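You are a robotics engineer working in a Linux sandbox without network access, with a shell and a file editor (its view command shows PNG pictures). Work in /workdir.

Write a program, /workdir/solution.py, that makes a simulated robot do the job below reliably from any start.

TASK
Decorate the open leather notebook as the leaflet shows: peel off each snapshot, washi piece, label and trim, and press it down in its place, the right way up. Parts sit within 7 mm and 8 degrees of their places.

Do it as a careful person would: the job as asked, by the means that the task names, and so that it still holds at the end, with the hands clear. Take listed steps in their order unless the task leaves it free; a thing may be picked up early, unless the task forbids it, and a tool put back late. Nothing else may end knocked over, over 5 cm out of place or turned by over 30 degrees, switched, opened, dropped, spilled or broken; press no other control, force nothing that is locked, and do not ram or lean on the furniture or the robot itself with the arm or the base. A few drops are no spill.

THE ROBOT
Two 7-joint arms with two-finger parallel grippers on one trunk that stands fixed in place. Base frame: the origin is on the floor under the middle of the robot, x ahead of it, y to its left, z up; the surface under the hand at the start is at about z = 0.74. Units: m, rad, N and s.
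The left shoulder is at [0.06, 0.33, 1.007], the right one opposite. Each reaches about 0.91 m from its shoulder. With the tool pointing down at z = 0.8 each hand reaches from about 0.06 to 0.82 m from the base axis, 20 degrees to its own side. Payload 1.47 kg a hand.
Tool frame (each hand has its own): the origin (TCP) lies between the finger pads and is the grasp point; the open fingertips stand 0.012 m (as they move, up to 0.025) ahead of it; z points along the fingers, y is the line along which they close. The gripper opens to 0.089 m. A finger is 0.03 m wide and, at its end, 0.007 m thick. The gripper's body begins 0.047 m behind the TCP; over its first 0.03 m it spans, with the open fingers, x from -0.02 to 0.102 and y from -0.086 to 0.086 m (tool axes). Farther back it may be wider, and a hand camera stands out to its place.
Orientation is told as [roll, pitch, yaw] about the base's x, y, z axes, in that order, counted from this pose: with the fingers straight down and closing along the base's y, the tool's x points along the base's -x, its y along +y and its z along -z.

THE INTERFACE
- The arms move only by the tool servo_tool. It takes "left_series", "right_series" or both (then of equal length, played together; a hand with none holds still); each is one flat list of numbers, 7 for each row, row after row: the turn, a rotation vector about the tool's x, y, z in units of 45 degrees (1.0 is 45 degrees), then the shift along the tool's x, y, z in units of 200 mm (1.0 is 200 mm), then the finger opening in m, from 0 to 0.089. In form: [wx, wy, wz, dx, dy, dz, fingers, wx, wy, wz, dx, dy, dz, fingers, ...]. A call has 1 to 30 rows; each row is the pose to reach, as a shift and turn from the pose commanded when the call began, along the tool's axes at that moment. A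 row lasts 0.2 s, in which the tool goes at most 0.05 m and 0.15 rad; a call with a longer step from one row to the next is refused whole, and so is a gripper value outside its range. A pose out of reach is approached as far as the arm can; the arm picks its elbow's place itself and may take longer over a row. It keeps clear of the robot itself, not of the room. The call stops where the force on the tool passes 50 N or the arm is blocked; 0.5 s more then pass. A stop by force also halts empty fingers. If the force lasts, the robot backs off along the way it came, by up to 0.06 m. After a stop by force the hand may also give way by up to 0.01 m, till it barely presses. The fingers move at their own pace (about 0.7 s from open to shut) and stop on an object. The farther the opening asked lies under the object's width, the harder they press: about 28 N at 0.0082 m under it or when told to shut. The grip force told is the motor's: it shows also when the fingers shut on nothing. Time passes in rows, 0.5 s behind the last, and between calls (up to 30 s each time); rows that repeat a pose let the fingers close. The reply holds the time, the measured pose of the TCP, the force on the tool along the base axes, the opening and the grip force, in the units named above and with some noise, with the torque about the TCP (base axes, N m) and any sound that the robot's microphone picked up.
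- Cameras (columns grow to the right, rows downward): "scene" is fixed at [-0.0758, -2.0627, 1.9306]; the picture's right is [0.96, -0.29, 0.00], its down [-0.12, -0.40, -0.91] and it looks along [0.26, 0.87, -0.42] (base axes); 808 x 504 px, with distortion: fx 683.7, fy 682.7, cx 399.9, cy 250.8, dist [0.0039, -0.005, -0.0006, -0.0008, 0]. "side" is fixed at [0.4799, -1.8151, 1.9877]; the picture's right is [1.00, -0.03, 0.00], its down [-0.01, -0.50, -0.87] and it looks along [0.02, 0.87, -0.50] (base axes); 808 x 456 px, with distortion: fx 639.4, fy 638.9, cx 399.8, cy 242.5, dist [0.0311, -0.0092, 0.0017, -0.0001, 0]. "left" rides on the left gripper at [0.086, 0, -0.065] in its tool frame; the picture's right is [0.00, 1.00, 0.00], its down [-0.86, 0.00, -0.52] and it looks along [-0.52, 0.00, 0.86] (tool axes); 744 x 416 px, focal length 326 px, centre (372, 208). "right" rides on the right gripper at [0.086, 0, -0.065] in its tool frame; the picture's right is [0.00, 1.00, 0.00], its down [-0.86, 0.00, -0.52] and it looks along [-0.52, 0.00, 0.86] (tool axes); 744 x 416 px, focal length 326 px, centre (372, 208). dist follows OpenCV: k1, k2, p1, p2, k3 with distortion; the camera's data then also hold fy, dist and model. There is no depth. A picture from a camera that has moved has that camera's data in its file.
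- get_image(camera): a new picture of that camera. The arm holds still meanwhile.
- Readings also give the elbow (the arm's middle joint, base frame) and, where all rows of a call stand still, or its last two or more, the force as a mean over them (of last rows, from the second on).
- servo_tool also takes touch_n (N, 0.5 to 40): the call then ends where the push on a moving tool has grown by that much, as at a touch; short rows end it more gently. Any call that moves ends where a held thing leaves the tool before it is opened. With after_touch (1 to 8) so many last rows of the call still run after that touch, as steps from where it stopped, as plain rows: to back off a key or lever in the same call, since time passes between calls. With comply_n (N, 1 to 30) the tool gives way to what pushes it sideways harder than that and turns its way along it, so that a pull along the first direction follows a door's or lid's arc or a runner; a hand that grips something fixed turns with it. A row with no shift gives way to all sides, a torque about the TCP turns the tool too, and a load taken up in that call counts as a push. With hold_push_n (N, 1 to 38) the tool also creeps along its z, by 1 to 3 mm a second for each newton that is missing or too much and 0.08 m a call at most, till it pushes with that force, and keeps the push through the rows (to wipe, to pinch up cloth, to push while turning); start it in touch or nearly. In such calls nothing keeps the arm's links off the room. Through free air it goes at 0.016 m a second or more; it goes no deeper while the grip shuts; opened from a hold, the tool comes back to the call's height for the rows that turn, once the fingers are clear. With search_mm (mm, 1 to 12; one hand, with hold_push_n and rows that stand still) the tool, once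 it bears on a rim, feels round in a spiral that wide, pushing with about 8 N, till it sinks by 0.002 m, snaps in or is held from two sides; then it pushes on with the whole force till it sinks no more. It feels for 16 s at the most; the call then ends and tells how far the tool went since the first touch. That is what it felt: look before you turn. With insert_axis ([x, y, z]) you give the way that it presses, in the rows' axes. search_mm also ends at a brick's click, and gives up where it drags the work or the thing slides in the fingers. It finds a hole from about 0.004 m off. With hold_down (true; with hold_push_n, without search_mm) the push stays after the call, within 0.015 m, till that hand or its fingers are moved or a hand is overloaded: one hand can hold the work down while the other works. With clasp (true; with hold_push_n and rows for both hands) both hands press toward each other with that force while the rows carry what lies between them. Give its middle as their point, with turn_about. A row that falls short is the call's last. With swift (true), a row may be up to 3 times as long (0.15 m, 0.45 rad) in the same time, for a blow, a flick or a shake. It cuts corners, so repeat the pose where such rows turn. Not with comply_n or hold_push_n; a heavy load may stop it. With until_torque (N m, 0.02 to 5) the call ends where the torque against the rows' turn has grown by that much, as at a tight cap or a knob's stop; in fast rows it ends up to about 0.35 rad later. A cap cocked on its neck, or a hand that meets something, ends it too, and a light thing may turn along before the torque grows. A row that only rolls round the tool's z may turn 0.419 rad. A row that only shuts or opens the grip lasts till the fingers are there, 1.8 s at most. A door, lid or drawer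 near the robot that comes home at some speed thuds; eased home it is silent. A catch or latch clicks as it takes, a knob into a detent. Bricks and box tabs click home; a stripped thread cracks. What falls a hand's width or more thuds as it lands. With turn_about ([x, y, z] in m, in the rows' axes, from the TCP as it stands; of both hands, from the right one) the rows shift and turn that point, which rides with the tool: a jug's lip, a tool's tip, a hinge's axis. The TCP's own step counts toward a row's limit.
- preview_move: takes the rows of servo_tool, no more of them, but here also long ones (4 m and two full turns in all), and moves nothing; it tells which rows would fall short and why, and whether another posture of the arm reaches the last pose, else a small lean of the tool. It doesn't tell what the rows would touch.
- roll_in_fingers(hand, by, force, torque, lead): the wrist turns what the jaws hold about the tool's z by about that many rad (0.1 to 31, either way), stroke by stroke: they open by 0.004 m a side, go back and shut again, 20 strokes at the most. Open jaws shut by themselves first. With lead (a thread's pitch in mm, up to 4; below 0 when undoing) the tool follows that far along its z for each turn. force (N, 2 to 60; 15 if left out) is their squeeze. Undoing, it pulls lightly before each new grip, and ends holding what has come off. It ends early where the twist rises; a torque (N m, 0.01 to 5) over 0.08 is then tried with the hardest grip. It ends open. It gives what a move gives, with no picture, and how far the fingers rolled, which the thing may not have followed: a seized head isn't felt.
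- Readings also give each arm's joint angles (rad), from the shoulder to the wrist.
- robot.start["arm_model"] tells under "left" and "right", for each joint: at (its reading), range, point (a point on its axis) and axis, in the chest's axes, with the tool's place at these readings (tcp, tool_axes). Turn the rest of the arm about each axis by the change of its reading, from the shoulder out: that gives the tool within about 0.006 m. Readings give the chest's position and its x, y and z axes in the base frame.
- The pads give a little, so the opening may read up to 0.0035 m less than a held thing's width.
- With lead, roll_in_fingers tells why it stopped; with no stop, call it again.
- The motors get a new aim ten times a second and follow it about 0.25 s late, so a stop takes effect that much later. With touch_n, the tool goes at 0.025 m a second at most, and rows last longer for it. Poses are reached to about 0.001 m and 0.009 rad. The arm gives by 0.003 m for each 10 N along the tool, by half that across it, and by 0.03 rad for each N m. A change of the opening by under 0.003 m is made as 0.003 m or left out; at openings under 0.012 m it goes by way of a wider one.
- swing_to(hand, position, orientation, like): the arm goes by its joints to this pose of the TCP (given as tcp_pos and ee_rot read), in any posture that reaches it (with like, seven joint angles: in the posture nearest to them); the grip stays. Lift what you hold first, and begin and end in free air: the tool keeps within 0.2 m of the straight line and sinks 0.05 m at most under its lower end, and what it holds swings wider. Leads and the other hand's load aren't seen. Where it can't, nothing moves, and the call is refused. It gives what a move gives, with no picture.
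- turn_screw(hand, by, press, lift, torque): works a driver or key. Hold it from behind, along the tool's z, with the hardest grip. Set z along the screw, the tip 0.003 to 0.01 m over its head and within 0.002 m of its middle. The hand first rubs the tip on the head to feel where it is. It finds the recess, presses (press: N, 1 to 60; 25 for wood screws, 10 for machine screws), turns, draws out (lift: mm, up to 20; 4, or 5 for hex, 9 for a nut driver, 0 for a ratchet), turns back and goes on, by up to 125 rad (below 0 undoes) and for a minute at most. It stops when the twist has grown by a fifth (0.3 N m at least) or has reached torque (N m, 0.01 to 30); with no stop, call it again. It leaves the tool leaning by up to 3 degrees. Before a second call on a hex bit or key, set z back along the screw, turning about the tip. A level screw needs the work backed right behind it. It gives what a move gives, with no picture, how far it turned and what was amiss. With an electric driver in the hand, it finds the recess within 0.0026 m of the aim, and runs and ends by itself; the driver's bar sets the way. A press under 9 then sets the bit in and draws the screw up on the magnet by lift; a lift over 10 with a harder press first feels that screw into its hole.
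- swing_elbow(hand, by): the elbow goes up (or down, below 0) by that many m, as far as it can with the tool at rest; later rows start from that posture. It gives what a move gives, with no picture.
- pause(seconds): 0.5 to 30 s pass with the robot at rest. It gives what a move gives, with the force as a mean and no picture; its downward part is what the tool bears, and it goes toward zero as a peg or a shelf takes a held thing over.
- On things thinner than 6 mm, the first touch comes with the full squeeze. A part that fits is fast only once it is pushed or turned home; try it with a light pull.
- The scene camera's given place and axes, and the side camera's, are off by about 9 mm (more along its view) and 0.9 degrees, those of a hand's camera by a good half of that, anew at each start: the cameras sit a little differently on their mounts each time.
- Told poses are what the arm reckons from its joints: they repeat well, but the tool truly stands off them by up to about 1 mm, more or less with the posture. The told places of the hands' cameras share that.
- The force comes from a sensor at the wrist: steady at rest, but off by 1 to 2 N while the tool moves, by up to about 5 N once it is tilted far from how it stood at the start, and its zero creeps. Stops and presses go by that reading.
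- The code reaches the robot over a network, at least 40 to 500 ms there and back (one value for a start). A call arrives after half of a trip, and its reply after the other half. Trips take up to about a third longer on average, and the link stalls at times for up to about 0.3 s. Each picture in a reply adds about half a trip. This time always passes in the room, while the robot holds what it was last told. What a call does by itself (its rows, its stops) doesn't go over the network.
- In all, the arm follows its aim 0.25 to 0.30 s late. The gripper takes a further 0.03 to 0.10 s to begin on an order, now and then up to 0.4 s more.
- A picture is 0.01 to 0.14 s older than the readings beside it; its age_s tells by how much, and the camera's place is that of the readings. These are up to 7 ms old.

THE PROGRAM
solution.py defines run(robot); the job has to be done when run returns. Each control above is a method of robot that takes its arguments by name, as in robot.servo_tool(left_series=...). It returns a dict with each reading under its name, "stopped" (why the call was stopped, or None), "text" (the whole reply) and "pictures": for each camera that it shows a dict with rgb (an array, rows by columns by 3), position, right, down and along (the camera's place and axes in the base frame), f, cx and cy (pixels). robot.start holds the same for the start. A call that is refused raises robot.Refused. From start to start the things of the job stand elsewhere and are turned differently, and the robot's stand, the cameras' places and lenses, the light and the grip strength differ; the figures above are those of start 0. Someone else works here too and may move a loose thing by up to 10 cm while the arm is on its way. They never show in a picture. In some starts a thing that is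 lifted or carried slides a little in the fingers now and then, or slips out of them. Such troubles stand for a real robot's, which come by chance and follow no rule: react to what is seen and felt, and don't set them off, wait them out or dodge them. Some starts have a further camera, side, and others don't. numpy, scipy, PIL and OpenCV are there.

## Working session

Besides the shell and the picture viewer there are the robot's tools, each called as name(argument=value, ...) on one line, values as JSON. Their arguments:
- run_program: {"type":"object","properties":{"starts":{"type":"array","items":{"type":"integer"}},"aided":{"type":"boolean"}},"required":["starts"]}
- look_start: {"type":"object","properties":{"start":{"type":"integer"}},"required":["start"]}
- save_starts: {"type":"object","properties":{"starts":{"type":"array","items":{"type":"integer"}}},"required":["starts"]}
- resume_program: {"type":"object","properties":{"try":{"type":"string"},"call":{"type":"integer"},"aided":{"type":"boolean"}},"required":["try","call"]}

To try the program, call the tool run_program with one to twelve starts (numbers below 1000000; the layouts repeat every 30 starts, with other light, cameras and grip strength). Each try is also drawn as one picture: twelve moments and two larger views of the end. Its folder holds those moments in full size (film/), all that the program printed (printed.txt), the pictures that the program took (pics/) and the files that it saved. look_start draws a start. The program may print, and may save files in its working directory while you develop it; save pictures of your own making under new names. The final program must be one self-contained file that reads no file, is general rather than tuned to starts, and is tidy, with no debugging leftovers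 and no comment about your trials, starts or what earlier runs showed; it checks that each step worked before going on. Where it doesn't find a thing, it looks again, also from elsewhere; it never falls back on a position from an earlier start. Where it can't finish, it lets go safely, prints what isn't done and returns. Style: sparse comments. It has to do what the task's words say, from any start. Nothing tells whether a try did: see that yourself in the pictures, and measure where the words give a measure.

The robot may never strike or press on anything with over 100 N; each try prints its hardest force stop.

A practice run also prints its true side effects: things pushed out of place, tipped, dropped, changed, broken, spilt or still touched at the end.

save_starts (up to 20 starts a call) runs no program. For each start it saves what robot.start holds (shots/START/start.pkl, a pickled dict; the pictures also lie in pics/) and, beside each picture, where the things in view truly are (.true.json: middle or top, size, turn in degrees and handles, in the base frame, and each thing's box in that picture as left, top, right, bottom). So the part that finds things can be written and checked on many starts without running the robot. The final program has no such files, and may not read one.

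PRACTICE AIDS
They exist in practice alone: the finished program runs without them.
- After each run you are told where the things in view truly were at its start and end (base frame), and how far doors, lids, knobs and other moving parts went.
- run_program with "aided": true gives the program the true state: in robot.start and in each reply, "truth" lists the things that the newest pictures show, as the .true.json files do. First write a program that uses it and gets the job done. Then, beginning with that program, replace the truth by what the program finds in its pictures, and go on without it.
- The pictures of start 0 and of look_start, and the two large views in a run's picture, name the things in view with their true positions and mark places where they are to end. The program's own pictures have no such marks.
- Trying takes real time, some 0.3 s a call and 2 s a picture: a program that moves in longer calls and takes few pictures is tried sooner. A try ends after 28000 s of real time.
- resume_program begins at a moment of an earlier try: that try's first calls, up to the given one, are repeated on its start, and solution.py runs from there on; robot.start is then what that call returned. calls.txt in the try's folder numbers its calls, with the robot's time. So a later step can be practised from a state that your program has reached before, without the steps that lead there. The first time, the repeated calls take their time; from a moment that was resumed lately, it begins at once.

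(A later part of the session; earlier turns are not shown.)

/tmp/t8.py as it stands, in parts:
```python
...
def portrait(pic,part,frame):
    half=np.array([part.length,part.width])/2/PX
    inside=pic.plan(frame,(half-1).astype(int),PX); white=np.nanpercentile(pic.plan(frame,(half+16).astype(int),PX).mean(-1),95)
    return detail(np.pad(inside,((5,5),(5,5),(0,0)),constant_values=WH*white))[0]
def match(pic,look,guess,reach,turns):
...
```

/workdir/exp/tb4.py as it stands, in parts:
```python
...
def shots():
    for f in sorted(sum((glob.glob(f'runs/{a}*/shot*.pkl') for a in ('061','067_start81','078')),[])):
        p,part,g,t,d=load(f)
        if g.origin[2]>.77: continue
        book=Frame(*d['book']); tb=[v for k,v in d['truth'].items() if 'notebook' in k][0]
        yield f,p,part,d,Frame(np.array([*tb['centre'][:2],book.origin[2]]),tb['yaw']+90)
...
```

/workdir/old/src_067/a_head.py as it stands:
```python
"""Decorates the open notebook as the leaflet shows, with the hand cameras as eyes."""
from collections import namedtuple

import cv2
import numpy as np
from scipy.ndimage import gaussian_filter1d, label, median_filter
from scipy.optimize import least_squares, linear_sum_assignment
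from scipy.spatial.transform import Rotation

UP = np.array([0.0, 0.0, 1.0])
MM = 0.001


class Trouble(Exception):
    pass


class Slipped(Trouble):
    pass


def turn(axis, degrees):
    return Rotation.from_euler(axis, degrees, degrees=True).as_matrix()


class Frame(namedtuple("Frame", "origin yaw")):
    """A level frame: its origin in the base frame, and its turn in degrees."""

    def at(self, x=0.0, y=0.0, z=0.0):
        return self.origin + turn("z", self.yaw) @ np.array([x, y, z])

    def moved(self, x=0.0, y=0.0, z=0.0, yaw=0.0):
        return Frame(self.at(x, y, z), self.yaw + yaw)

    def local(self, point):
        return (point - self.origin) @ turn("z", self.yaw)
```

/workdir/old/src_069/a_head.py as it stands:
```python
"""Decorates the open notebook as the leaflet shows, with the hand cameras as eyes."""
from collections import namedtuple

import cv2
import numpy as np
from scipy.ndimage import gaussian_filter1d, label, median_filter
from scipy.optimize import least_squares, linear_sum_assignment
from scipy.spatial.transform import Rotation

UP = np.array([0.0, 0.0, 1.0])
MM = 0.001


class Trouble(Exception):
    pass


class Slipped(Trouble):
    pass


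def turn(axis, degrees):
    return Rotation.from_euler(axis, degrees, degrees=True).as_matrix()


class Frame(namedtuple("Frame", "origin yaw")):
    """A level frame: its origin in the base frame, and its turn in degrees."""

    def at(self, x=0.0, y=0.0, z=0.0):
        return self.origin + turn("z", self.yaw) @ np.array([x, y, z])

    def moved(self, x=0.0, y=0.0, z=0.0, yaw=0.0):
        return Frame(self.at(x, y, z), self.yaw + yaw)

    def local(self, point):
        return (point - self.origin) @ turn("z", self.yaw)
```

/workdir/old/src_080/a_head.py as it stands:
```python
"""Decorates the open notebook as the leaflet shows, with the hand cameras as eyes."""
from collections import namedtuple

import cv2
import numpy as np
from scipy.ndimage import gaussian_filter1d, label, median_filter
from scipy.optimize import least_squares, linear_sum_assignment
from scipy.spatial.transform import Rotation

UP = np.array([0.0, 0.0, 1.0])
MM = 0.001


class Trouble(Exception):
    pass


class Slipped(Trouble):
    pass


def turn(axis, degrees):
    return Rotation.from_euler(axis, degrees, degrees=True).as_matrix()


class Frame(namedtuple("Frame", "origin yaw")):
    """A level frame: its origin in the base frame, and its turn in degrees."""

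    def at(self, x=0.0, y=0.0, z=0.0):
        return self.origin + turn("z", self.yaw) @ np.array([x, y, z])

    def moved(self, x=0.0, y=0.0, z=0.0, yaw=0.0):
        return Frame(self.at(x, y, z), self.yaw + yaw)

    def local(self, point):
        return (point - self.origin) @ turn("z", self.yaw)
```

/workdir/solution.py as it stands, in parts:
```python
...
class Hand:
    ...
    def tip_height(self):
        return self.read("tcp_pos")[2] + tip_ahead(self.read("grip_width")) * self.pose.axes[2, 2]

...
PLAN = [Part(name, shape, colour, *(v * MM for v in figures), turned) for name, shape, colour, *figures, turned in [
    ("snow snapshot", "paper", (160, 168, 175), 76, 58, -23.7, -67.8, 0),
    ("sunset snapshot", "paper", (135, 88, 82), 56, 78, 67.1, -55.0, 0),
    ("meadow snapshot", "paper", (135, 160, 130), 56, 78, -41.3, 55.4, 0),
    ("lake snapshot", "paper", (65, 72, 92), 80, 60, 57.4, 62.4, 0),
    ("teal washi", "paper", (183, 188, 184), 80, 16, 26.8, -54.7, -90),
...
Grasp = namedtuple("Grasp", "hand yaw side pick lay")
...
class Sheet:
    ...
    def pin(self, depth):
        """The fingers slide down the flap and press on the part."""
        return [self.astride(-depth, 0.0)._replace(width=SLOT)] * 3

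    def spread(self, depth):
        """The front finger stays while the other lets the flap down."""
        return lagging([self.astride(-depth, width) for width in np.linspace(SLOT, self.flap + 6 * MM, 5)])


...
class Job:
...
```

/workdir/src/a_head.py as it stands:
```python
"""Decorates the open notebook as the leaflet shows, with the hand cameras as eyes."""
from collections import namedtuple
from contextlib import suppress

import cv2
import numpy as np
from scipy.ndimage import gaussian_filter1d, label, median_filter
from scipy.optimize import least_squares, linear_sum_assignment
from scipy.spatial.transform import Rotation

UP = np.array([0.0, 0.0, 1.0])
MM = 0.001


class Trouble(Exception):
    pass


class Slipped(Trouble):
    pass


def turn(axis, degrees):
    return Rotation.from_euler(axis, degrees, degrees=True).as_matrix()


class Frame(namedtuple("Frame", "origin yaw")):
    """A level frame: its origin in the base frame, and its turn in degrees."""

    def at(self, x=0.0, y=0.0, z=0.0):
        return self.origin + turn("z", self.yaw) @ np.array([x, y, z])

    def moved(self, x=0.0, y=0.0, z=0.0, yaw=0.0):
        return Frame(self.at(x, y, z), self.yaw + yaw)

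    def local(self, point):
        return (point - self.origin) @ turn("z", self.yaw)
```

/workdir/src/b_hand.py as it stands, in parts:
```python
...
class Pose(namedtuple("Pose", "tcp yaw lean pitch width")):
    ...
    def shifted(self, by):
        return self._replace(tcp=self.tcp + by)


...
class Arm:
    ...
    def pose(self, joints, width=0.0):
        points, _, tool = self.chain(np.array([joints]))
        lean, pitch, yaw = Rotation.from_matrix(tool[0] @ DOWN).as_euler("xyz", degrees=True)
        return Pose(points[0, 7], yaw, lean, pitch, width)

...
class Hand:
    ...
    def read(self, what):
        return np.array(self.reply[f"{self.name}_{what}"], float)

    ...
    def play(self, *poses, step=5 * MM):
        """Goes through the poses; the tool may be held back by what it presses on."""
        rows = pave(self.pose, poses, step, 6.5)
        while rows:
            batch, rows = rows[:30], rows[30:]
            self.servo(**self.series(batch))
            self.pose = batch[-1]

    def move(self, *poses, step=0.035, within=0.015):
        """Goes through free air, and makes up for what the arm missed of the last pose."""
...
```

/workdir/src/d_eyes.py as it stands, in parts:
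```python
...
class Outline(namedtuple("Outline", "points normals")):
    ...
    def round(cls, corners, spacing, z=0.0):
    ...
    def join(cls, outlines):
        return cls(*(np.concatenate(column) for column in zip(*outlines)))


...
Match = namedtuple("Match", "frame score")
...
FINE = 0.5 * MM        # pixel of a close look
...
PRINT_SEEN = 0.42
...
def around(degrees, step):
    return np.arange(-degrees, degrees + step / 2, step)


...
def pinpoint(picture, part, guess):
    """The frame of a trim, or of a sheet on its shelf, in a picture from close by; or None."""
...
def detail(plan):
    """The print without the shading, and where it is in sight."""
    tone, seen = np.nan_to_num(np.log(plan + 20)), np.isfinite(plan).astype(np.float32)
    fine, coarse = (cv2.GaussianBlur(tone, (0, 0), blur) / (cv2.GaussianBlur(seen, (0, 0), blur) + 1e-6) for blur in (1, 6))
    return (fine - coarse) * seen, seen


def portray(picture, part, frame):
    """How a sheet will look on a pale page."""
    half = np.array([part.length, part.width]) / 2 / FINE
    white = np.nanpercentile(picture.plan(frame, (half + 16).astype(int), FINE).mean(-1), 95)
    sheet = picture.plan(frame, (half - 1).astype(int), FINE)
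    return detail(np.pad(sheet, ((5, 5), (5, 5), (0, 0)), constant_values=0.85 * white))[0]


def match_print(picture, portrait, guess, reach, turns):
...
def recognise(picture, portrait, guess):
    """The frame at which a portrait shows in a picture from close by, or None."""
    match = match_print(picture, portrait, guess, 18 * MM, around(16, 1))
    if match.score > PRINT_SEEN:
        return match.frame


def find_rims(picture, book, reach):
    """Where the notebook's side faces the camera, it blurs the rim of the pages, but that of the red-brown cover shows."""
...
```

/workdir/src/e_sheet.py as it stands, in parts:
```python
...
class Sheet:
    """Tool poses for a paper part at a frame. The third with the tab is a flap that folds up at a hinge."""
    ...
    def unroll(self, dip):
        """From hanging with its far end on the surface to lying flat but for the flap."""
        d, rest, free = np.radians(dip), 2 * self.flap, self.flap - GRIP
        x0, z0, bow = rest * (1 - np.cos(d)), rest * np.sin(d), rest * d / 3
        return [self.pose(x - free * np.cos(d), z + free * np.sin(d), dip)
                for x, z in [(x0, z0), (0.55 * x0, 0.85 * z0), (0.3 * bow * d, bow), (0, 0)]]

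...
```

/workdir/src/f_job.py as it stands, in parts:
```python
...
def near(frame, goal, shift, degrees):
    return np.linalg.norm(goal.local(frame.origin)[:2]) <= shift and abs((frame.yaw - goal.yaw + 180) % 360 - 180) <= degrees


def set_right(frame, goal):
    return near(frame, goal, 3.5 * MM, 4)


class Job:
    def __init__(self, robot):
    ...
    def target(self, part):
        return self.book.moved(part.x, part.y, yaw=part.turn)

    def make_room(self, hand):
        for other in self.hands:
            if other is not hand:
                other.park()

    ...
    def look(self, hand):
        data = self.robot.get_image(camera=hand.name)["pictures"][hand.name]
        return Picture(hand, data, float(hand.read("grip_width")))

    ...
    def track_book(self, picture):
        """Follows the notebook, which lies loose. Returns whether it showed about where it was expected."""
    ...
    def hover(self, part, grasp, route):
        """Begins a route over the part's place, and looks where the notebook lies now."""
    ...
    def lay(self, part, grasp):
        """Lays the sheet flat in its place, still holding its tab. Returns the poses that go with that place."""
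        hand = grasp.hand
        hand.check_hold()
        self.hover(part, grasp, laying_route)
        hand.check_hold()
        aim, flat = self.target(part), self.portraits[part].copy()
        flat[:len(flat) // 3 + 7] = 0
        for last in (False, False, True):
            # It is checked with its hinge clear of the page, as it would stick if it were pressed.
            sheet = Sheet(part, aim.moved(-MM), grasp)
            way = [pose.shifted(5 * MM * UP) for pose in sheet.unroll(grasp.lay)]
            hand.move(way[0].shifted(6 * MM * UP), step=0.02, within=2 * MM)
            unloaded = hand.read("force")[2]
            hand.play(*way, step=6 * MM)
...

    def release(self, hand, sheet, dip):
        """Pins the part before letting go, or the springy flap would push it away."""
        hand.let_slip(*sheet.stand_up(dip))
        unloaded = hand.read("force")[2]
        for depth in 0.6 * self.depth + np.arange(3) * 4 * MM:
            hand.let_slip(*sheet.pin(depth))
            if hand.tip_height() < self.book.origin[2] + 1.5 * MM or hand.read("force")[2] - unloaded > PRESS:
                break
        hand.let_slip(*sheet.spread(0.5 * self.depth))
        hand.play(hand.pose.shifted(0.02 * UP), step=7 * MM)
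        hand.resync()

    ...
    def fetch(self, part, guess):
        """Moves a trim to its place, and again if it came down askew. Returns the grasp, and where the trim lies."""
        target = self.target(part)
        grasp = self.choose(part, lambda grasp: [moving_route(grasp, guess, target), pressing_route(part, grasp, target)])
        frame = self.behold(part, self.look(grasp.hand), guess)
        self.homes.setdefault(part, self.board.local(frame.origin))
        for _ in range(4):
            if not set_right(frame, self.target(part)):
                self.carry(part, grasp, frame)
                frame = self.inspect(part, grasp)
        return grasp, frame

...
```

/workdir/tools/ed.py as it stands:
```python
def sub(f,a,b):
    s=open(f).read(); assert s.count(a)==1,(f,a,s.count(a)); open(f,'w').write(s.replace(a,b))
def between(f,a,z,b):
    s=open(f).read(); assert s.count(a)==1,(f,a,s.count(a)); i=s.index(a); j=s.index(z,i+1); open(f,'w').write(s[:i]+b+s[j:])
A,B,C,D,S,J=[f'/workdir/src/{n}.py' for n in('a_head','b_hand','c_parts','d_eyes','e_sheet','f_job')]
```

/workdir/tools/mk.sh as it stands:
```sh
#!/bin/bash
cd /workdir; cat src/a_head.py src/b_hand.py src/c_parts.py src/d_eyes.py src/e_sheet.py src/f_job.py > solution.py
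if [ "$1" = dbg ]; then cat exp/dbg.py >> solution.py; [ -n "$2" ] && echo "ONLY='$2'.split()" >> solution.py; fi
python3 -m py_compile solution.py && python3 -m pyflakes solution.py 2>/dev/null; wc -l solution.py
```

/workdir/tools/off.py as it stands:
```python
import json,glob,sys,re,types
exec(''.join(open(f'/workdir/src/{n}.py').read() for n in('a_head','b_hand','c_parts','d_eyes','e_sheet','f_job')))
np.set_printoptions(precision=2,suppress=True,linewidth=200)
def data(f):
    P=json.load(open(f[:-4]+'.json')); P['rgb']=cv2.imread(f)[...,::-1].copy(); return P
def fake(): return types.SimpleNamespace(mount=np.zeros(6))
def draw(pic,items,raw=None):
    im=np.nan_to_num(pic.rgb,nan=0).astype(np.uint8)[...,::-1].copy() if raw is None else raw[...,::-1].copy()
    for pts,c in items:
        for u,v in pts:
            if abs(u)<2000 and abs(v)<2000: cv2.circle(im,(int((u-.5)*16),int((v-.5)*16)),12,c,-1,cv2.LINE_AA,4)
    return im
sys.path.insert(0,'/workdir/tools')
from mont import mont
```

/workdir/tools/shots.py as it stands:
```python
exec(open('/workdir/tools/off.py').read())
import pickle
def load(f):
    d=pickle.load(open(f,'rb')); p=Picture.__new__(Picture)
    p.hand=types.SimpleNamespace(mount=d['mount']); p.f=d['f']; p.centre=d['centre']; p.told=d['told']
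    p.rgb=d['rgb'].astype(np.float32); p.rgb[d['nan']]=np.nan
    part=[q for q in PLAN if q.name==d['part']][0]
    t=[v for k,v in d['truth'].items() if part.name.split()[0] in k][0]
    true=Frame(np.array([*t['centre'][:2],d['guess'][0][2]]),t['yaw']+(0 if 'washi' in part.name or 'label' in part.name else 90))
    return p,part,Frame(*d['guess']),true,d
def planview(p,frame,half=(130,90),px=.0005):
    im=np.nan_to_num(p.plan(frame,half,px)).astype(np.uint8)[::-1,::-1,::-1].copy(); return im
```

```bash
cd /workdir && cat > exp/fin.py <<'E'
import sys,re,glob,numpy as np
np.set_printoptions(precision=1,suppress=True,linewidth=200)
nums=lambda s:[float(x) for x in re.findall(r'-?\d+\.?\d*',s)]
rows=[]
for pat in sys.argv[1:]:
  for f in sorted(glob.glob(f'/workdir/runs/{pat}*/printed.txt')):
    flat=None
    for l in open(f):
        m=re.match(r'\[\d+s #\d+\] (\w+) \w+ (left|right) (.*)',l)
        if m: part=m[1]; g=nums(m[3]); hand=m[2][0]; flat=None; n=0
        elif '] flat' in l: flat=nums(l.split('flat')[1]) or [np.nan]*4; n+=1
        elif '] release' in l: F=l.split(' w ')[1].split()[1:]
        elif 'onpage' in l and 'TRUE' in l and flat:
            t=nums(l.split('TRUE OFF')[1]); o=nums(l.split('onpage')[1]); rows.append((part,f.split('start')[1][:3].strip('/'),hand,g,flat,t,n,F if '081' in f else '',o)); flat=None
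for part in 'snow sunset meadow lake teal beige blue red pink yellow'.split():
    print(part,' | '.join(f"{r[2]}{r[3][1]:+.0f} {r[3][3]:.0f} f{r[4][0]:.0f},{r[4][1]:.0f}{'*'*(r[6]-1)} t{r[5][0]:.1f},{r[5][1]:.1f},{r[5][3]:.0f}" for r in rows if r[0]==part))
a=np.array([[*r[4][:2],*r[5][:2],r[3][1]] for r in rows]); a=a[np.isfinite(a).all(1)]
print(len(a),'mean',a.mean(0),'std',a.std(0)); print(np.polyfit(a[:,0],a[:,2],1)*10,np.polyfit(a[:,1],a[:,3],1)*10,np.corrcoef(a.T)[[0,1],[2,3]]*10,'y*side',(a[:,1]*a[:,4]).mean(),(a[:,3]*a[:,4]).mean())
E
python3 exp/fin.py 078_start91 081
```

```text
snow l+1 68 f-0,-1 t0.7,-0.2,0 | l-1 68 f-0,0 t0.7,-0.2,0 | l+1 74 f-1,-0 t-0.3,-0.2,0 | l+1 68 f-1,-0 t0.7,1.8,0 | l+1 68 f-1,1 t-1.3,1.8,0
sunset l+1 68 f-2,0 t-1.1,-2.0,0 | l+1 68 f-2,1 t-0.1,-1.0,0 | l+1 68 f-2,2 t-1.1,2.0,1 | l+1 68 f-2,2 t-0.1,1.0,1 | l+1 68 f-0,1 t0.9,-1.0,0
meadow l+1 74 f-3,-1 t0.3,-3.4,0 | l+1 68 f-2,-2 t-0.6,-4.1,0 | l+1 74 f-0,-0* t4.3,-1.4,0 | r+1 68 f-1,2 t1.3,1.3,-1 | l+1 74 f-1,-0 t1.3,-2.4,0
lake l+1 68 f-2,0 t0.6,0.6,0 | r+1 68 f-0,2 t0.5,1.6,1 | l+1 74 f-2,2 t0.6,0.6,1 | l+1 68 f-2,2 t2.7,0.6,0 | l+1 68 f-2,2 t1.6,1.6,0
teal r+1 74 f3,-1 t-0.2,1.2,1 | l+1 68 f0,0* t3.3,-0.8,-1 | r+1 74 f-0,-0 t-0.2,-0.7,-1 | l+1 74 f-1,2 t0.3,1.2,0
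beige l+1 74 f-2,0 t1.3,-0.4,-1 | l+1 74 f-2,2 t0.3,1.6,1 | l+1 74 f2,2 t1.3,-1.4,0 | l+1 74 f-3,1 t-0.7,2.6,0
blue l+1 68 f1,0* t1.9,-2.9,0 | l-1 74 f0,1* t1.9,2.1,-1 | l-1 68 f-2,-3 t0.9,-0.9,0 | l-1 68 f-0,-0* t1.2,2.1,1 | l+1 68 f-2,2 t1.9,0.1,0
red l+1 68 f-2,2 t0.2,1.5,0 | l+1 68 f-0,1* t4.4,0.6,1 | l+1 68 f-2,2 t0.2,1.5,0 | r+1 68 f-0,-0* t-0.0,-0.6,-2 | l+1 68 f0,0 t1.2,2.5,0
pink l-1 74 f-0,-1 t0.2,-0.8,0 | r-1 74 f1,2* t-0.2,1.5,3 | l+1 68 fnan,nan t-0.8,0.2,0 | l+1 68 f-3,1 t1.6,1.9,0 | l+1 68 fnan,nan t0.2,2.2,0
yellow l+1 68 f-2,2 t0.2,2.1,0 | r+1 68 f0,0** t0.7,0.8,-3 | l+1 68 f-1,-1** t3.2,-1.9,-3 | l+1 68 f-1,1* t2.7,0.3,-1 | l+1 68 f-2,2 t0.2,2.1,0
46 mean [-1.   0.7  0.9  0.3  0.7] std [1.1 1.3 1.3 1.6 0.7]
[ 2.4 11. ] [ 6.6 -1.7] [2.  5.2] y*side 0.7369565217391304 0.10217391304347832
```

```bash
cd /workdir && cat > /tmp/e.py <<'E'
exec(open('/workdir/tools/ed.py').read())
between(D,'def match_print(','def find_rims(','''def recognise(picture, portrait, guess):
    """The frame at which a portrait shows in a picture from close by, or None. A small print says little of its turn."""
    steps, matches = round(18 * MM / FINE), {}
    for yaw in around(16, 1):
        plan, seen = detail(picture.plan(guess.moved(yaw=yaw), np.array(portrait.shape[:2]) // 2 + steps, FINE))
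        both, found, sought = (cv2.matchTemplate(a, b, cv2.TM_CCORR) for a, b in
                               [(plan, portrait), (plan ** 2, np.ones_like(portrait)), (seen, portrait ** 2)])
        score = both / np.sqrt(found.clip(1e-3) * sought.clip(max(sought[steps, steps], 1e-3)))
        at = np.unravel_index(np.argmax(score), score.shape)
        matches[yaw] = Match(guess.moved(yaw=yaw).moved(*(np.array(at) - steps) * FINE), score[at])
    match = matches[max(matches, key=lambda yaw: matches[yaw].score - 0.01 * abs(yaw))]
    if match.score > PRINT_SEEN:
        return match.frame


''')
E
python3 /tmp/e.py; cat > exp/fl3.py <<'E'
exec(open('/workdir/tools/shots.py').read())
rows={}
for f in sorted(sum((glob.glob(f'runs/{a}*/shot*.pkl') for a in ('078_start91','081')),[])):
    p,part,g,t,d=load(f)
    if part.shape!='paper': continue
    if g.origin[2]>.77:
        r=pinpoint(p,part,g); look=portray(p,part,r); continue
    L=look.copy()
    if d['kind']=='flat': L[:len(L)//3+7]=0
    book=Frame(*d['book']); tb=[v for k,v in d['truth'].items() if 'notebook' in k][0]; tb=Frame(np.array([*tb['centre'][:2],book.origin[2]]),tb['yaw']+90)
    T=tb.moved(part.x,part.y,yaw=part.turn); tt=T.local(t.origin)*1e3; tyaw=t.yaw-T.yaw
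    G=book.moved(part.x,part.y,yaw=part.turn)
    r=recognise(p,L,G.moved(z=MM*(d['kind']=='flat')))
    if r is None: print('none',f[5:],part.name,d['kind']); continue
    e=G.local(r.origin)*1e3
    rows.setdefault((d['kind'],part.name.split()[1]),[]).append((e[0]-tt[0]*(d['kind']=='pin'),e[1]-tt[1],r.yaw-G.yaw-tyaw,tyaw))
for k,v in rows.items():
    v=np.array(v); print(k,len(v),'mean',v.mean(0)[:3],'std',v.std(0)[:3],'max',np.abs(v).max(0)[:3])
print(np.array(rows['flat','label']).T[2:].round())
E
python3 exp/fl3.py
```

```text
none 081_start115/shot035.pkl pink label flat
none 081_start115/shot039.pkl yellow label flat
none 081_start99/shot034.pkl pink label flat
('flat', 'snapshot') 21 mean [-0.67 -0.09  0.14] std [0.78 1.06 0.64] max [2.5 3.3 1. ]
('pin', 'snapshot') 40 mean [-0.05 -0.44  0.03] std [1.86 0.96 0.42] max [6.78 2.31 1.  ]
('flat', 'washi') 25 mean [-0.27 -0.31  0.6 ] std [1.66 1.11 0.98] max [3.5  2.61 3.  ]
('pin', 'washi') 38 mean [-0.31 -0.38  0.26] std [1.48 1.25 0.59] max [4.98 3.6  1.  ]
('flat', 'label') 13 mean [-0.16 -0.64  0.31] std [1.04 0.89 1.77] max [2.5  2.41 4.  ]
('pin', 'label') 20 mean [-0.31 -0.73  0.05] std [1.05 0.79 0.5 ] max [2.42 2.2  1.  ]
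[[-1.  2. -1. -3.  0.  1.  4.  2.  2.  0. -1.  0. -1.]
 [ 0. -1.  0.  3.  0. -1. -4. -9. -3.  0.  1.  0.  1.]]
```

```bash
cd /workdir && cat > /tmp/e.py <<'E'
exec(open('/workdir/tools/ed.py').read())
between(J,'''        aim, flat = self.target(part)''','''    def release(''','''        flat = self.portraits[part].copy()
        flat[:len(flat) // 3 + 7] = 0
        aim = self.laying_place(part)
        for last in (False, False, True):
            # It is checked with its hinge clear of the page, as it would stick if it were pressed.
            sheet = Sheet(part, aim, grasp)
            way = [pose.shifted(5 * MM * UP) for pose in sheet.unroll(grasp.lay)]
            hand.move(way[0].shifted(6 * MM * UP), step=0.02, within=2 * MM)
            unloaded = hand.read("force")[2]
            hand.play(*way, step=6 * MM)
            picture = self.look(hand)
            still, place = self.track_book(picture), self.laying_place(part)
            frame = recognise(picture, flat, place.moved(z=MM))
            if last or still and near(frame or aim, place, 3.7 * MM, 0.32 / np.hypot(part.length, part.width)):
                break
            hand.play(hand.pose.shifted(4 * MM * UP))
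            if hand.read("force")[2] < unloaded - 2.5:
                break
            hand.play(*way[-2::-1], way[0].shifted(6 * MM * UP), step=6 * MM)
            if still and frame:
                aim = aim.moved(*0.8 * frame.local(place.origin)[:2], yaw=0.7 * (place.yaw - frame.yaw))
            else:
                self.hover(part, grasp, laying_route)
                aim = self.laying_place(part)
        return sheet

''')
sub(J,'''    def make_room(''','''    def laying_place(self, part):
        """A sheet creeps forward a little as it is let go."""
        return self.target(part).moved(-MM)

    def make_room(''')
sub(J,'''def set_right(frame, goal):
    return near(frame, goal, 3.5 * MM, 4)


''','')
sub(J,"if not set_right(frame, self.target(part)):","if not near(frame, self.target(part), 3.5 * MM, 4.5):")
E
python3 /tmp/e.py; grep -h "onpage" runs/078_start91/printed.txt runs/081*/printed.txt | python3 -c "
import sys,re
for l in sys.stdin:
    n=[float(x) for x in re.findall(r'-?\d+\.?\d*',l)]
    if abs(n[2]-n[6])>2.6 or abs(n[3]-n[7])>2.6: print(l.rstrip())
"; grep -h "book True\|book False" runs/081*/printed.txt
```

```text
    [891s #538] onpage [ 2.5 -2.5  0. ] 0.0 TRUE OFF [2.7 0.3 0. ] -1.0
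[17s #8] spot_book True 0.68 [ -4. -14.   2.] 0.0
[43s #21] spot_book True 0.69 [ -4.  -14.    0.3] 0.0
[542s #292] spot_book True 0.67 [3.  3.  0.3] 0.0
[584s #322] spot_book True 0.68 [3.  3.  0.3] 0.0
[648s #372] spot_book True 0.68 [3.  3.  0.3] 0.0
[733s #439] spot_book True 0.68 [3.  3.  0.3] 0.0
[852s #507] spot_book True 0.67 [3.  3.  0.3] 0.0
[910s #551] spot_book True 0.67 [3.  3.  0.3] 0.0
[10s #6] spot_book True 0.61 [ 2. 10.  2.] 0.0
[34s #19] spot_book True 0.67 [ 2.   2.  -0.2] 0.0
[412s #227] spot_book True 0.63 [-3.   0.  -0.2] 0.0
[648s #386] spot_book True 0.64 [-3.   0.  -0.2] 0.0
[10s #6] spot_book True 0.66 [2. 4. 2.] 0.0
[36s #19] spot_book True 0.68 [-2.   0.  -0.3] 0.0
[532s #288] spot_book True 0.67 [ 3.  -2.1 -0.3] -1.0
[575s #318] spot_book True 0.68 [ 3.   1.9 -0.3] -1.0
    [874s #527] book True 0.13 [491.4 106.3] 0.7 err [ 1.4 -2.8 -0.3] -0.3
    [882s #532] book True 0.12 [490.8 106. ] 0.7 err [ 0.7 -3.  -0.3] -0.3
[11s #6] spot_book True 0.66 [-6. -2.  2.] 0.0
[49s #21] spot_book True 0.68 [-6.  -2.   1.2] 0.0
    [518s #236] book True 0.32 [596.6 149.8] -0.1 err [ 3.6 -0.2  1.2] -0.1
```

```bash
cd /workdir && tools/mk.sh >/dev/null; cat >> solution.py <<'E'
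import pickle
def run(robot):
    print(robot.start['text'][:900])
    robot.start=dict(pickle.load(open('/workdir/shots/0/start.pkl','rb')),**robot.start)
    job=Job(robot); hand=job.hands[1]; part=PLAN[4]; grasp=Grasp(hand,270,1,62,74)
    sheet=Sheet(part,Frame(np.array([.524,.091,.753]),-90.),grasp); hand.pose=sheet.pin(.005)[0]
    print(hand.tip_height())
    for p in sheet.spread(.004):
        hand.play(p); print(hand.read('force'),hand.read('ft_torque'),hand.read('grip_width'),hand.tip_height(),hand.read('tcp_pos')-hand.pose.tcp,hand.read('joint angles'))
    robot.get_image(camera='left')
E
```

```text
(no output)
```

resume_program(try="081_start115", call=214, aided=true)

```text
start 115: the program ran to its end; ended at 399 s after 6 calls; force stops 0; side effects: spread snow is still touched; picture: runs/083_start115/film.png
truly, at the start (base frame, m): small lake snapshot middle [0.548, 0.447, 0.819], turned -90.0 degrees; small meadow snapshot middle [0.536, 0.342, 0.819], turned -90.0 degrees; small sunset snapshot middle [0.536, -0.042, 0.819], turned -90.0 degrees; small snow snapshot middle [0.546, -0.147, 0.819], turned -90.0 degrees; long beige washi piece middle [0.398, 0.365, 0.787], turned 0.0 degrees; long teal washi piece middle [0.398, 0.315, 0.787], turned 0.0 degrees; long red washi piece middle [0.398, -0.015, 0.787], turned 0.0 degrees; long blue washi piece middle [0.398, -0.065, 0.787], turned 0.0 degrees; yellow caption label middle [0.535, 0.532, 0.819], turned 0.0 degrees; pink caption label middle [0.535, -0.232, 0.819], turned 0.0 degrees; stick-on wax seal middle [0.387, 0.44, 0.79], turned -90.0 degrees; stick-on gold star middle [0.388, 0.51, 0.79], turned -90.0 degrees; stick-on purple heart middle [0.387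, -0.14, 0.79], turned -90.0 degrees; stick-on mint button middle [0.387, -0.21, 0.79], turned -90.0 degrees; sticker project board middle [0.455, 0.15, 0.779], turned -90.0 degrees; open leather notebook middle [0.49, 0.15, 0.75], turned -90.0 degrees
truly, at the end (base frame, m): small lake snapshot middle [0.551, 0.215, 0.753], turned -89.0 degrees; small meadow snapshot middle [0.457, 0.205, 0.753], turned -90.0 degrees; small sunset snapshot middle [0.561, 0.098, 0.753], turned -89.0 degrees; small snow snapshot middle [0.471, 0.083, 0.753], turned -89.0 degrees; long beige washi piece middle [0.399, 0.365, 0.787], turned 0.0 degrees; long teal washi piece middle [0.521, 0.097, 0.753], turned -90.0 degrees; long red washi piece middle [0.399, -0.015, 0.787], turned 0.0 degrees; long blue washi piece middle [0.399, -0.065, 0.787], turned 0.0 degrees; yellow caption label middle [0.536, 0.532, 0.819], turned 0.0 degrees; pink caption label middle [0.536, -0.232, 0.819], turned 0.0 degrees; stick-on wax seal middle [0.388, 0.44, 0.79], turned -90.0 degrees; stick-on gold star middle [0.389, 0.51, 0.79], turned -90.0 degrees; stick-on purple heart middle [0.388, -0.14, 0.79], turned -90.0 degrees; stick-on mint button middle [0.388, -0.21, 0.79], turned -90.0 degrees; open leather notebook middle [0.494, 0.151, 0.75], turned -90.0 degrees; sticker project board middle [0.456, 0.15, 0.779], turned -90.0 degrees
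time_s: 392.5
left_tcp_pos: [0.3712, 0.3301, 1.3007]
left_ee_rot: [0.0, 0.004, -3.14]
left_force: [0.4, -0.2, 0.0]
left_mean force: [0.49, -0.14, 0.1]
left_ft_torque: [0.04, 0.05, 0.0]
left_grip_width: 0.06
left_gripper_force: 0.1
left_joint angles: [0.012, -0.241, -0.009, 1.269, -0.002, 2.11, 0.003]
left_elbow: [0.041, 0.3309, 1.304]
right_tcp_pos: [0.5227, 0.1051, 0.7781]
right_ee_rot: [-0.117, 0.007, -3.14]
right_force: [0.5, -1.7, 10.0]
right_mean force: [-0.39, -2.92, 12.23]
right_ft_torque: [-0.14, -0.01, -0.01]
right_grip_width: 0.0003
right_gripper_force: 12.2
right_joint angles: [0.284, 0.822, 0.565, 1.567, -0.447, 0.803, 0.983]
right_elbow: [0.2871, -0.2339, 1.174]
right joints allow a turn about the tool's z of: [2.793, -4.363]
chest position: [-0.0002, -0.0001, 1.007]
chest axes: [[1.0, 0.0, 0.0002], [0.0, 1.0, 0.0001], [-0.0002, -0.0001, 1.0]]
head pan, tilt: [0.281, 0.944]
0.7539976963461865
[-1.  -5.2  8.1] [-0.19 -0.02  0.05] 0.0003 0.7536976963461866 [-0.0016      0.00075874  0.00341134] [ 0.293  0.829  0.564  1.555 -0.445  0.812  0.984]
[-1.  -3.   8.4] [-0.21 -0.01  0.04] 0.0112 0.7544907536297526 [-0.0019      0.00221503  0.00426946] [ 0.3    0.834  0.564  1.543 -0.443  0.813  0.986]
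[-0.1 -2.7  9. ] [-0.21 -0.03  0.01] 0.0189 0.7550881734267807 [-0.002       0.00254284  0.00465955] [ 0.312  0.843  0.562  1.524 -0.443  0.826  0.99 ]
[-0.7 -2.5  8.4] [-0.26 -0.03  0.03] 0.0259 0.7553273118623901 [-0.002       0.00294197  0.00468323] [ 0.326  0.85   0.557  1.508 -0.445  0.836  0.995]
[-0.8  0.6  0.5] [-0.05 -0.06  0.  ] 0.0323 0.7561495976100616 [-0.0025      0.00274197  0.00518323] [ 0.326  0.846  0.557  1.51  -0.443  0.838  0.993]
```

```bash
cd /workdir && ls && wc -l src/*.py && cat tools/mk.sh && cat exp/dbg.py
```

```text
__pycache__
exp
old
pics
runs
shots
solution.py
src
start0
tools
view
   38 src/a_head.py
  248 src/b_hand.py
   32 src/c_parts.py
  265 src/d_eyes.py
   77 src/e_sheet.py
  415 src/f_job.py
 1075 total
#!/bin/bash
cd /workdir; cat src/a_head.py src/b_hand.py src/c_parts.py src/d_eyes.py src/e_sheet.py src/f_job.py > solution.py
if [ "$1" = dbg ]; then cat exp/dbg.py >> solution.py; [ -n "$2" ] && echo "ONLY='$2'.split()" >> solution.py; fi
python3 -m py_compile solution.py && python3 -m pyflakes solution.py 2>/dev/null; wc -l solution.py


# ======== practice wrapper
import time as _time
np.set_printoptions(precision=1,suppress=True,linewidth=200)
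ELB=[0,0]; KNOWN={}; CUR=[None,None]
class Spy:
    def __init__(self,robot): self.r=robot; self.start=robot.start; self.Refused=robot.Refused; self.t=0; self.n=0; self.note(robot.start)
    def note(self,r):
        for t in r.get('truth',None) or []: KNOWN[t['name']]=t
        if 'time_s' in r: self.t=r['time_s']
        return r
    def __getattr__(self,k):
        def call(**a):
            self.n+=1; t0=self.t
            try: r=self.note(getattr(self.r,k)(**a))
            except self.Refused as e: print('    REFUSED',k,self.t,e); raise
            if r.get('stopped') and 'as was asked' not in r['stopped']: print('    STOP',self.t,r['stopped'])
            if k=='preview_move' and globals().get('SWINGS') and 'fall short' in r['text']: print('      pv',len(list(a.values())[0])//7,r['text'][r['text'].index('(')+1:][:70])
            if k=='swing_to' and globals().get('SWINGS'): print('      swing',a['hand'],round(r['time_s']-t0,1),np.array(r[a['hand']+'_joint angles']))
            if k in('servo_tool','swing_to'):
                for h in('left','right'):
                    if h+'_elbow' in r and h=='left': ELB[0]=max(ELB[0],r[h+'_elbow'][1]); ELB[1]=max(ELB[1],r[h+'_joint angles'][3])
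                    elif h+'_elbow' in r: ELB[1]=max(ELB[1],r[h+'_joint angles'][3])
            snd=[l for l in r['text'].split('\n') if 'sound' in l or 'heard' in l]
            if snd: print('    SOUND',self.t,snd)
            return r
        return call
def _true(key):
    for n,t in KNOWN.items():
        if key in n: return t
def _book():
    t=_true('notebook'); return t and Frame(np.array([*t['centre'][:2],0.753]),t['yaw']+90)
def _part(part):
    t=_true(part.name.split()[0])
    return t and Frame(np.array([*t['centre'][:2],t['foot_top_z'][0]]),t['yaw']+(0 if 'washi' in part.name or 'label' in part.name else 90))
def _diff(true,f): return '' if not true or not f else f'{true.local(f.origin)*1e3} {f.yaw-true.yaw:.1f}'
def _wrap(owner,name,after):
    old=getattr(owner,name) if owner else globals()[name]
    def new(*a,**k):
        r=old(*a,**k); after(r,*a,**k); return r
    setattr(owner,name,new) if owner else globals().__setitem__(name,new)
LAST=[]
def _s(r,*a,**k): LAST.append(r); del LAST[:-3]
_wrap(None,'search',_s)
FIT=[None]
def _f(r,*a,**k): FIT[0]=r
_wrap(None,'fit_pages',_f)
def _T(job): return f'[{job.robot.t:.0f}s #{job.robot.n}]'
_wrap(Job,'spot_book',lambda r,j,p: print(_T(j),'spot_book',r,round(LAST[-1].score,2),_diff(_book(),j.book)))
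_wrap(Job,'calibrate',lambda r,j,p: print(_T(j),'calibrated',p.hand.name,p.hand.mount*1e3,round(FIT[0].score,2),j.book.origin*1e3,_diff(_book(),j.book)))
_wrap(None,'sort_out',lambda r,pics,b,parts: print('  shelved',len(r),'of',len(parts),'missing',[p.name for p in parts if p not in r],'max err',max([np.linalg.norm(_part(p).origin-f.origin)*1e3 for p,f in r.items() if _part(p)]+[0])))
_wrap(Job,'track_book',lambda r,j,p: None if r and (not _book() or np.linalg.norm(_book().origin[:2]-j.book.origin[:2])<.003) else print('   ',_T(j),'book',r,round(FIT[0].score,2),j.book.origin[:2]*1e3,round(j.book.yaw,1),'err',_diff(_book(),j.book)))
_wrap(Job,'choose',lambda r,j,p,s: (CUR.__setitem__(0,p),CUR.__setitem__(1,j),print(_T(j),p.name,r.hand.name,*r[1:])))
def _p(r,pic,part,guess):
    sc=LAST[-2 if r else -1].score; j=CUR[1]
    on=r and r.origin[2]<j.book.origin[2]+.02
    print('   ',_T(j),'pinpoint',round(sc,2),'from guess',_diff(guess,r),'err',_diff(_part(part),r),('TRUE OFF '+_diff(_book().moved(part.x,part.y,yaw=part.turn),_part(part))) if on and _book() else '')
_wrap(None,'pinpoint',_p)
def _r(r,pic,look,g):
    part=CUR[0]; j=CUR[1]; flat=not look[0].any()
    print('   ',_T(j),'flat' if flat else 'onpage',_diff(g,r) or 'NONE',*([] if flat or not _book() else ['TRUE OFF',_diff(_book().moved(part.x,part.y,yaw=part.turn),_part(part))]))
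_wrap(None,'recognise',_r)
_play=Hand.play; FORCES=[]
def play(self,*p,**k):
    _play(self,*p,**k); FORCES.append(self.read('force').round(0))
    if k.get('step')==.016 and not 12<self.read('force')[2]<28: print('      odd press',self.read('force'),'tip',round(self.tip_height()*1e3-753,1),'cmd',round((p[-1].tcp[2]-self.read('tcp_pos')[2])*1e3,1),self.read('joint angles'))
Hand.play=play
def _forces(tag):
    def f(r,j,part,g,*a):
        print('   ',_T(j),tag,'w',round(g.hand.read('grip_width')*1e3,1),*(['q',g.hand.read('joint angles')] if tag=='peel' else []),' '.join('%d,%d,%d'%tuple(x) for x in FORCES if np.abs(x).max()>2.5 and (tag!='press' or not 14<x[2]<25))); FORCES.clear()
    return f
for _n in('peel','lay','press','carry'): _wrap(Job,_n,_forces(_n))
_wrap(Job,'release',lambda r,j,h,*a: _forces('release')(r,j,None,Grasp(h,0,0,0,0)))
_wrap(Job,'seek',lambda r,j,p: print(_T(j),'seek',p.name,'z',round((r.origin[2]-j.book.origin[2])*1e3),'err',_diff(_part(p),r),'tilt',(_true(p.name.split()[0]) or {}).get('tilt')))
_wrap(None,'search',lambda r,pics,o,g,reach,*a,**k: isinstance(reach,tuple) and len(a)>2 and print('      outline',round(r.score,2)))
_mv=Hand.move; _rng=np.random.default_rng(int(_time.time()))
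def move(self,*p,**k):
    key=CUR[0] and CUR[0].name.split()[0]
    if key in globals().get('DROP',[]) and self.holds() and np.linalg.norm((p[-1].tcp-self.pose.tcp)[:2])>.06:
        DROP.remove(key); u=_rng.uniform(.3,1); a=p[0] if len(p)>1 else self.pose; w=self.pose.width
        _mv(self,a,p[-1]._replace(tcp=a.tcp+u*(p[-1].tcp-a.tcp)),**k); print('    DROPPING',key,round(u,2))
        self.play(self.pose._replace(width=w+.03),self.pose._replace(width=w+.03),self.pose._replace(width=w))
    _mv(self,*p,**k)
Hand.move=move
_peel=Job.peel
def peel(self,part,grasp,source):
    key=part.name.split()[0]
    if key in globals().get('PUSH',[]): PUSH.remove(key); source=source.moved(.007); print('    PUSHING',key)
    _peel(self,part,grasp,source)
Job.peel=peel
def _e(r,j,*a):
    if ELB[0]>j.hands[0].arm.elbow_room+.01 or ELB[1]>3.02: print('    ELBOW y %.3f (room %.3f) q4 %.2f'%(ELB[0],j.hands[0].arm.elbow_room,ELB[1]))
    ELB[:]=0,0
_wrap(Job,'stick',_e); _wrap(Job,'prepare',_e)
_wrap(Hand,'wiggle',lambda r,h,d: print('    wiggle',d,h.read('force')))
import pickle as _pickle, os as _os
_look=Job.look; SHOT=[0]
def look(self,hand):
    p=_look(self,hand); p.meta=dict(told=p.told,f=p.f,centre=p.centre,rgb=np.nan_to_num(p.rgb).astype(np.uint8),nan=np.isnan(p.rgb[...,0]),mount=hand.mount,truth=dict(KNOWN),book=tuple(self.book),t=self.robot.t); return p
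Job.look=look
def _keep(kind,pic,part,guess):
    SHOT[0]+=1; _pickle.dump(dict(pic.meta,kind=kind,part=part.name,guess=tuple(guess)),open(f'shot{SHOT[0]:03d}.pkl','wb'))
_wrap(None,'pinpoint',lambda r,pic,part,guess:_keep('pin',pic,part,guess))
_wrap(None,'recognise',lambda r,pic,look,guess:_keep('pin' if look[0].any() else 'flat',pic,CUR[0],guess))
def _stage(self,*p,**k):
    if globals().get('STAGES') and CUR[0] and self.read('tcp_pos')[2]<.80:
        self.robot.get_image(camera=self.name); t=_true(CUR[0].name.split()[0]); part=CUR[0]
        print('      stage',self.robot.t,'F',self.read('force'),'w',self.read('grip_width')*1e3,'tipz',round((self.read('tcp_pos')[2]-tip_ahead(self.read('grip_width'))*-self.pose.axes[2,2]-.753)*1e3,1),_diff(_book().moved(part.x,part.y,yaw=part.turn),_part(part)),t['tilt'],t['foot_top_z'],_book().origin[:2]*1e3)
_wrap(Hand,'play',lambda r,*a,**k:_stage(*a,**k))
_run=run
def run(robot):
    if 'RESUME' in globals():
        robot.start=dict(_pickle.load(open('/workdir/shots/0/start.pkl','rb')),**robot.servo_tool(**{RESUME['hand']+'_series':[0,0,0,0,0,0,RESUME['width']]}))
        def prepare(self,count):
            self.book=Frame(np.array([*RESUME['book'],.753]),0.)
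            for h in self.hands:
                h.mount=np.array(RESUME[h.name])*1e-3; h.resync(); h.arm.elbow_room=max(h.arm.elbow_room,self.book.origin[1]+ELBOW_ROOM)
            xy=dict(lake=(58,297),meadow=(46,192),sunset=(46,-192),snow=(56,-297),yellow=(45,382),pink=(45,-382),beige=(-92,215),teal=(-92,165),red=(-92,-165),blue=(-92,-215),wax=(-103,290),gold=(-102,360),purple=(-103,-290),mint=(-103,-360))
            self.shelved={p:self.book.moved(*np.array(xy[p.name.split()[0]])*1e-3,.066 if xy[p.name.split()[0]][0]>0 else .034) for p in PLAN}
            return True
        Job.prepare=prepare
    if 'ONLY' in globals(): PLAN[:]=[p for k in ONLY for p in PLAN if p.name.split()[0]==k]
    if globals().get('NOPRESS'): Job.press=lambda *a:None
    spy=Spy(robot); _run(spy); print('END',spy.t,spy.n,_time.process_time(),'book',CUR[1] and (CUR[1].book.origin*1e3,round(CUR[1].book.yaw,1)))
```

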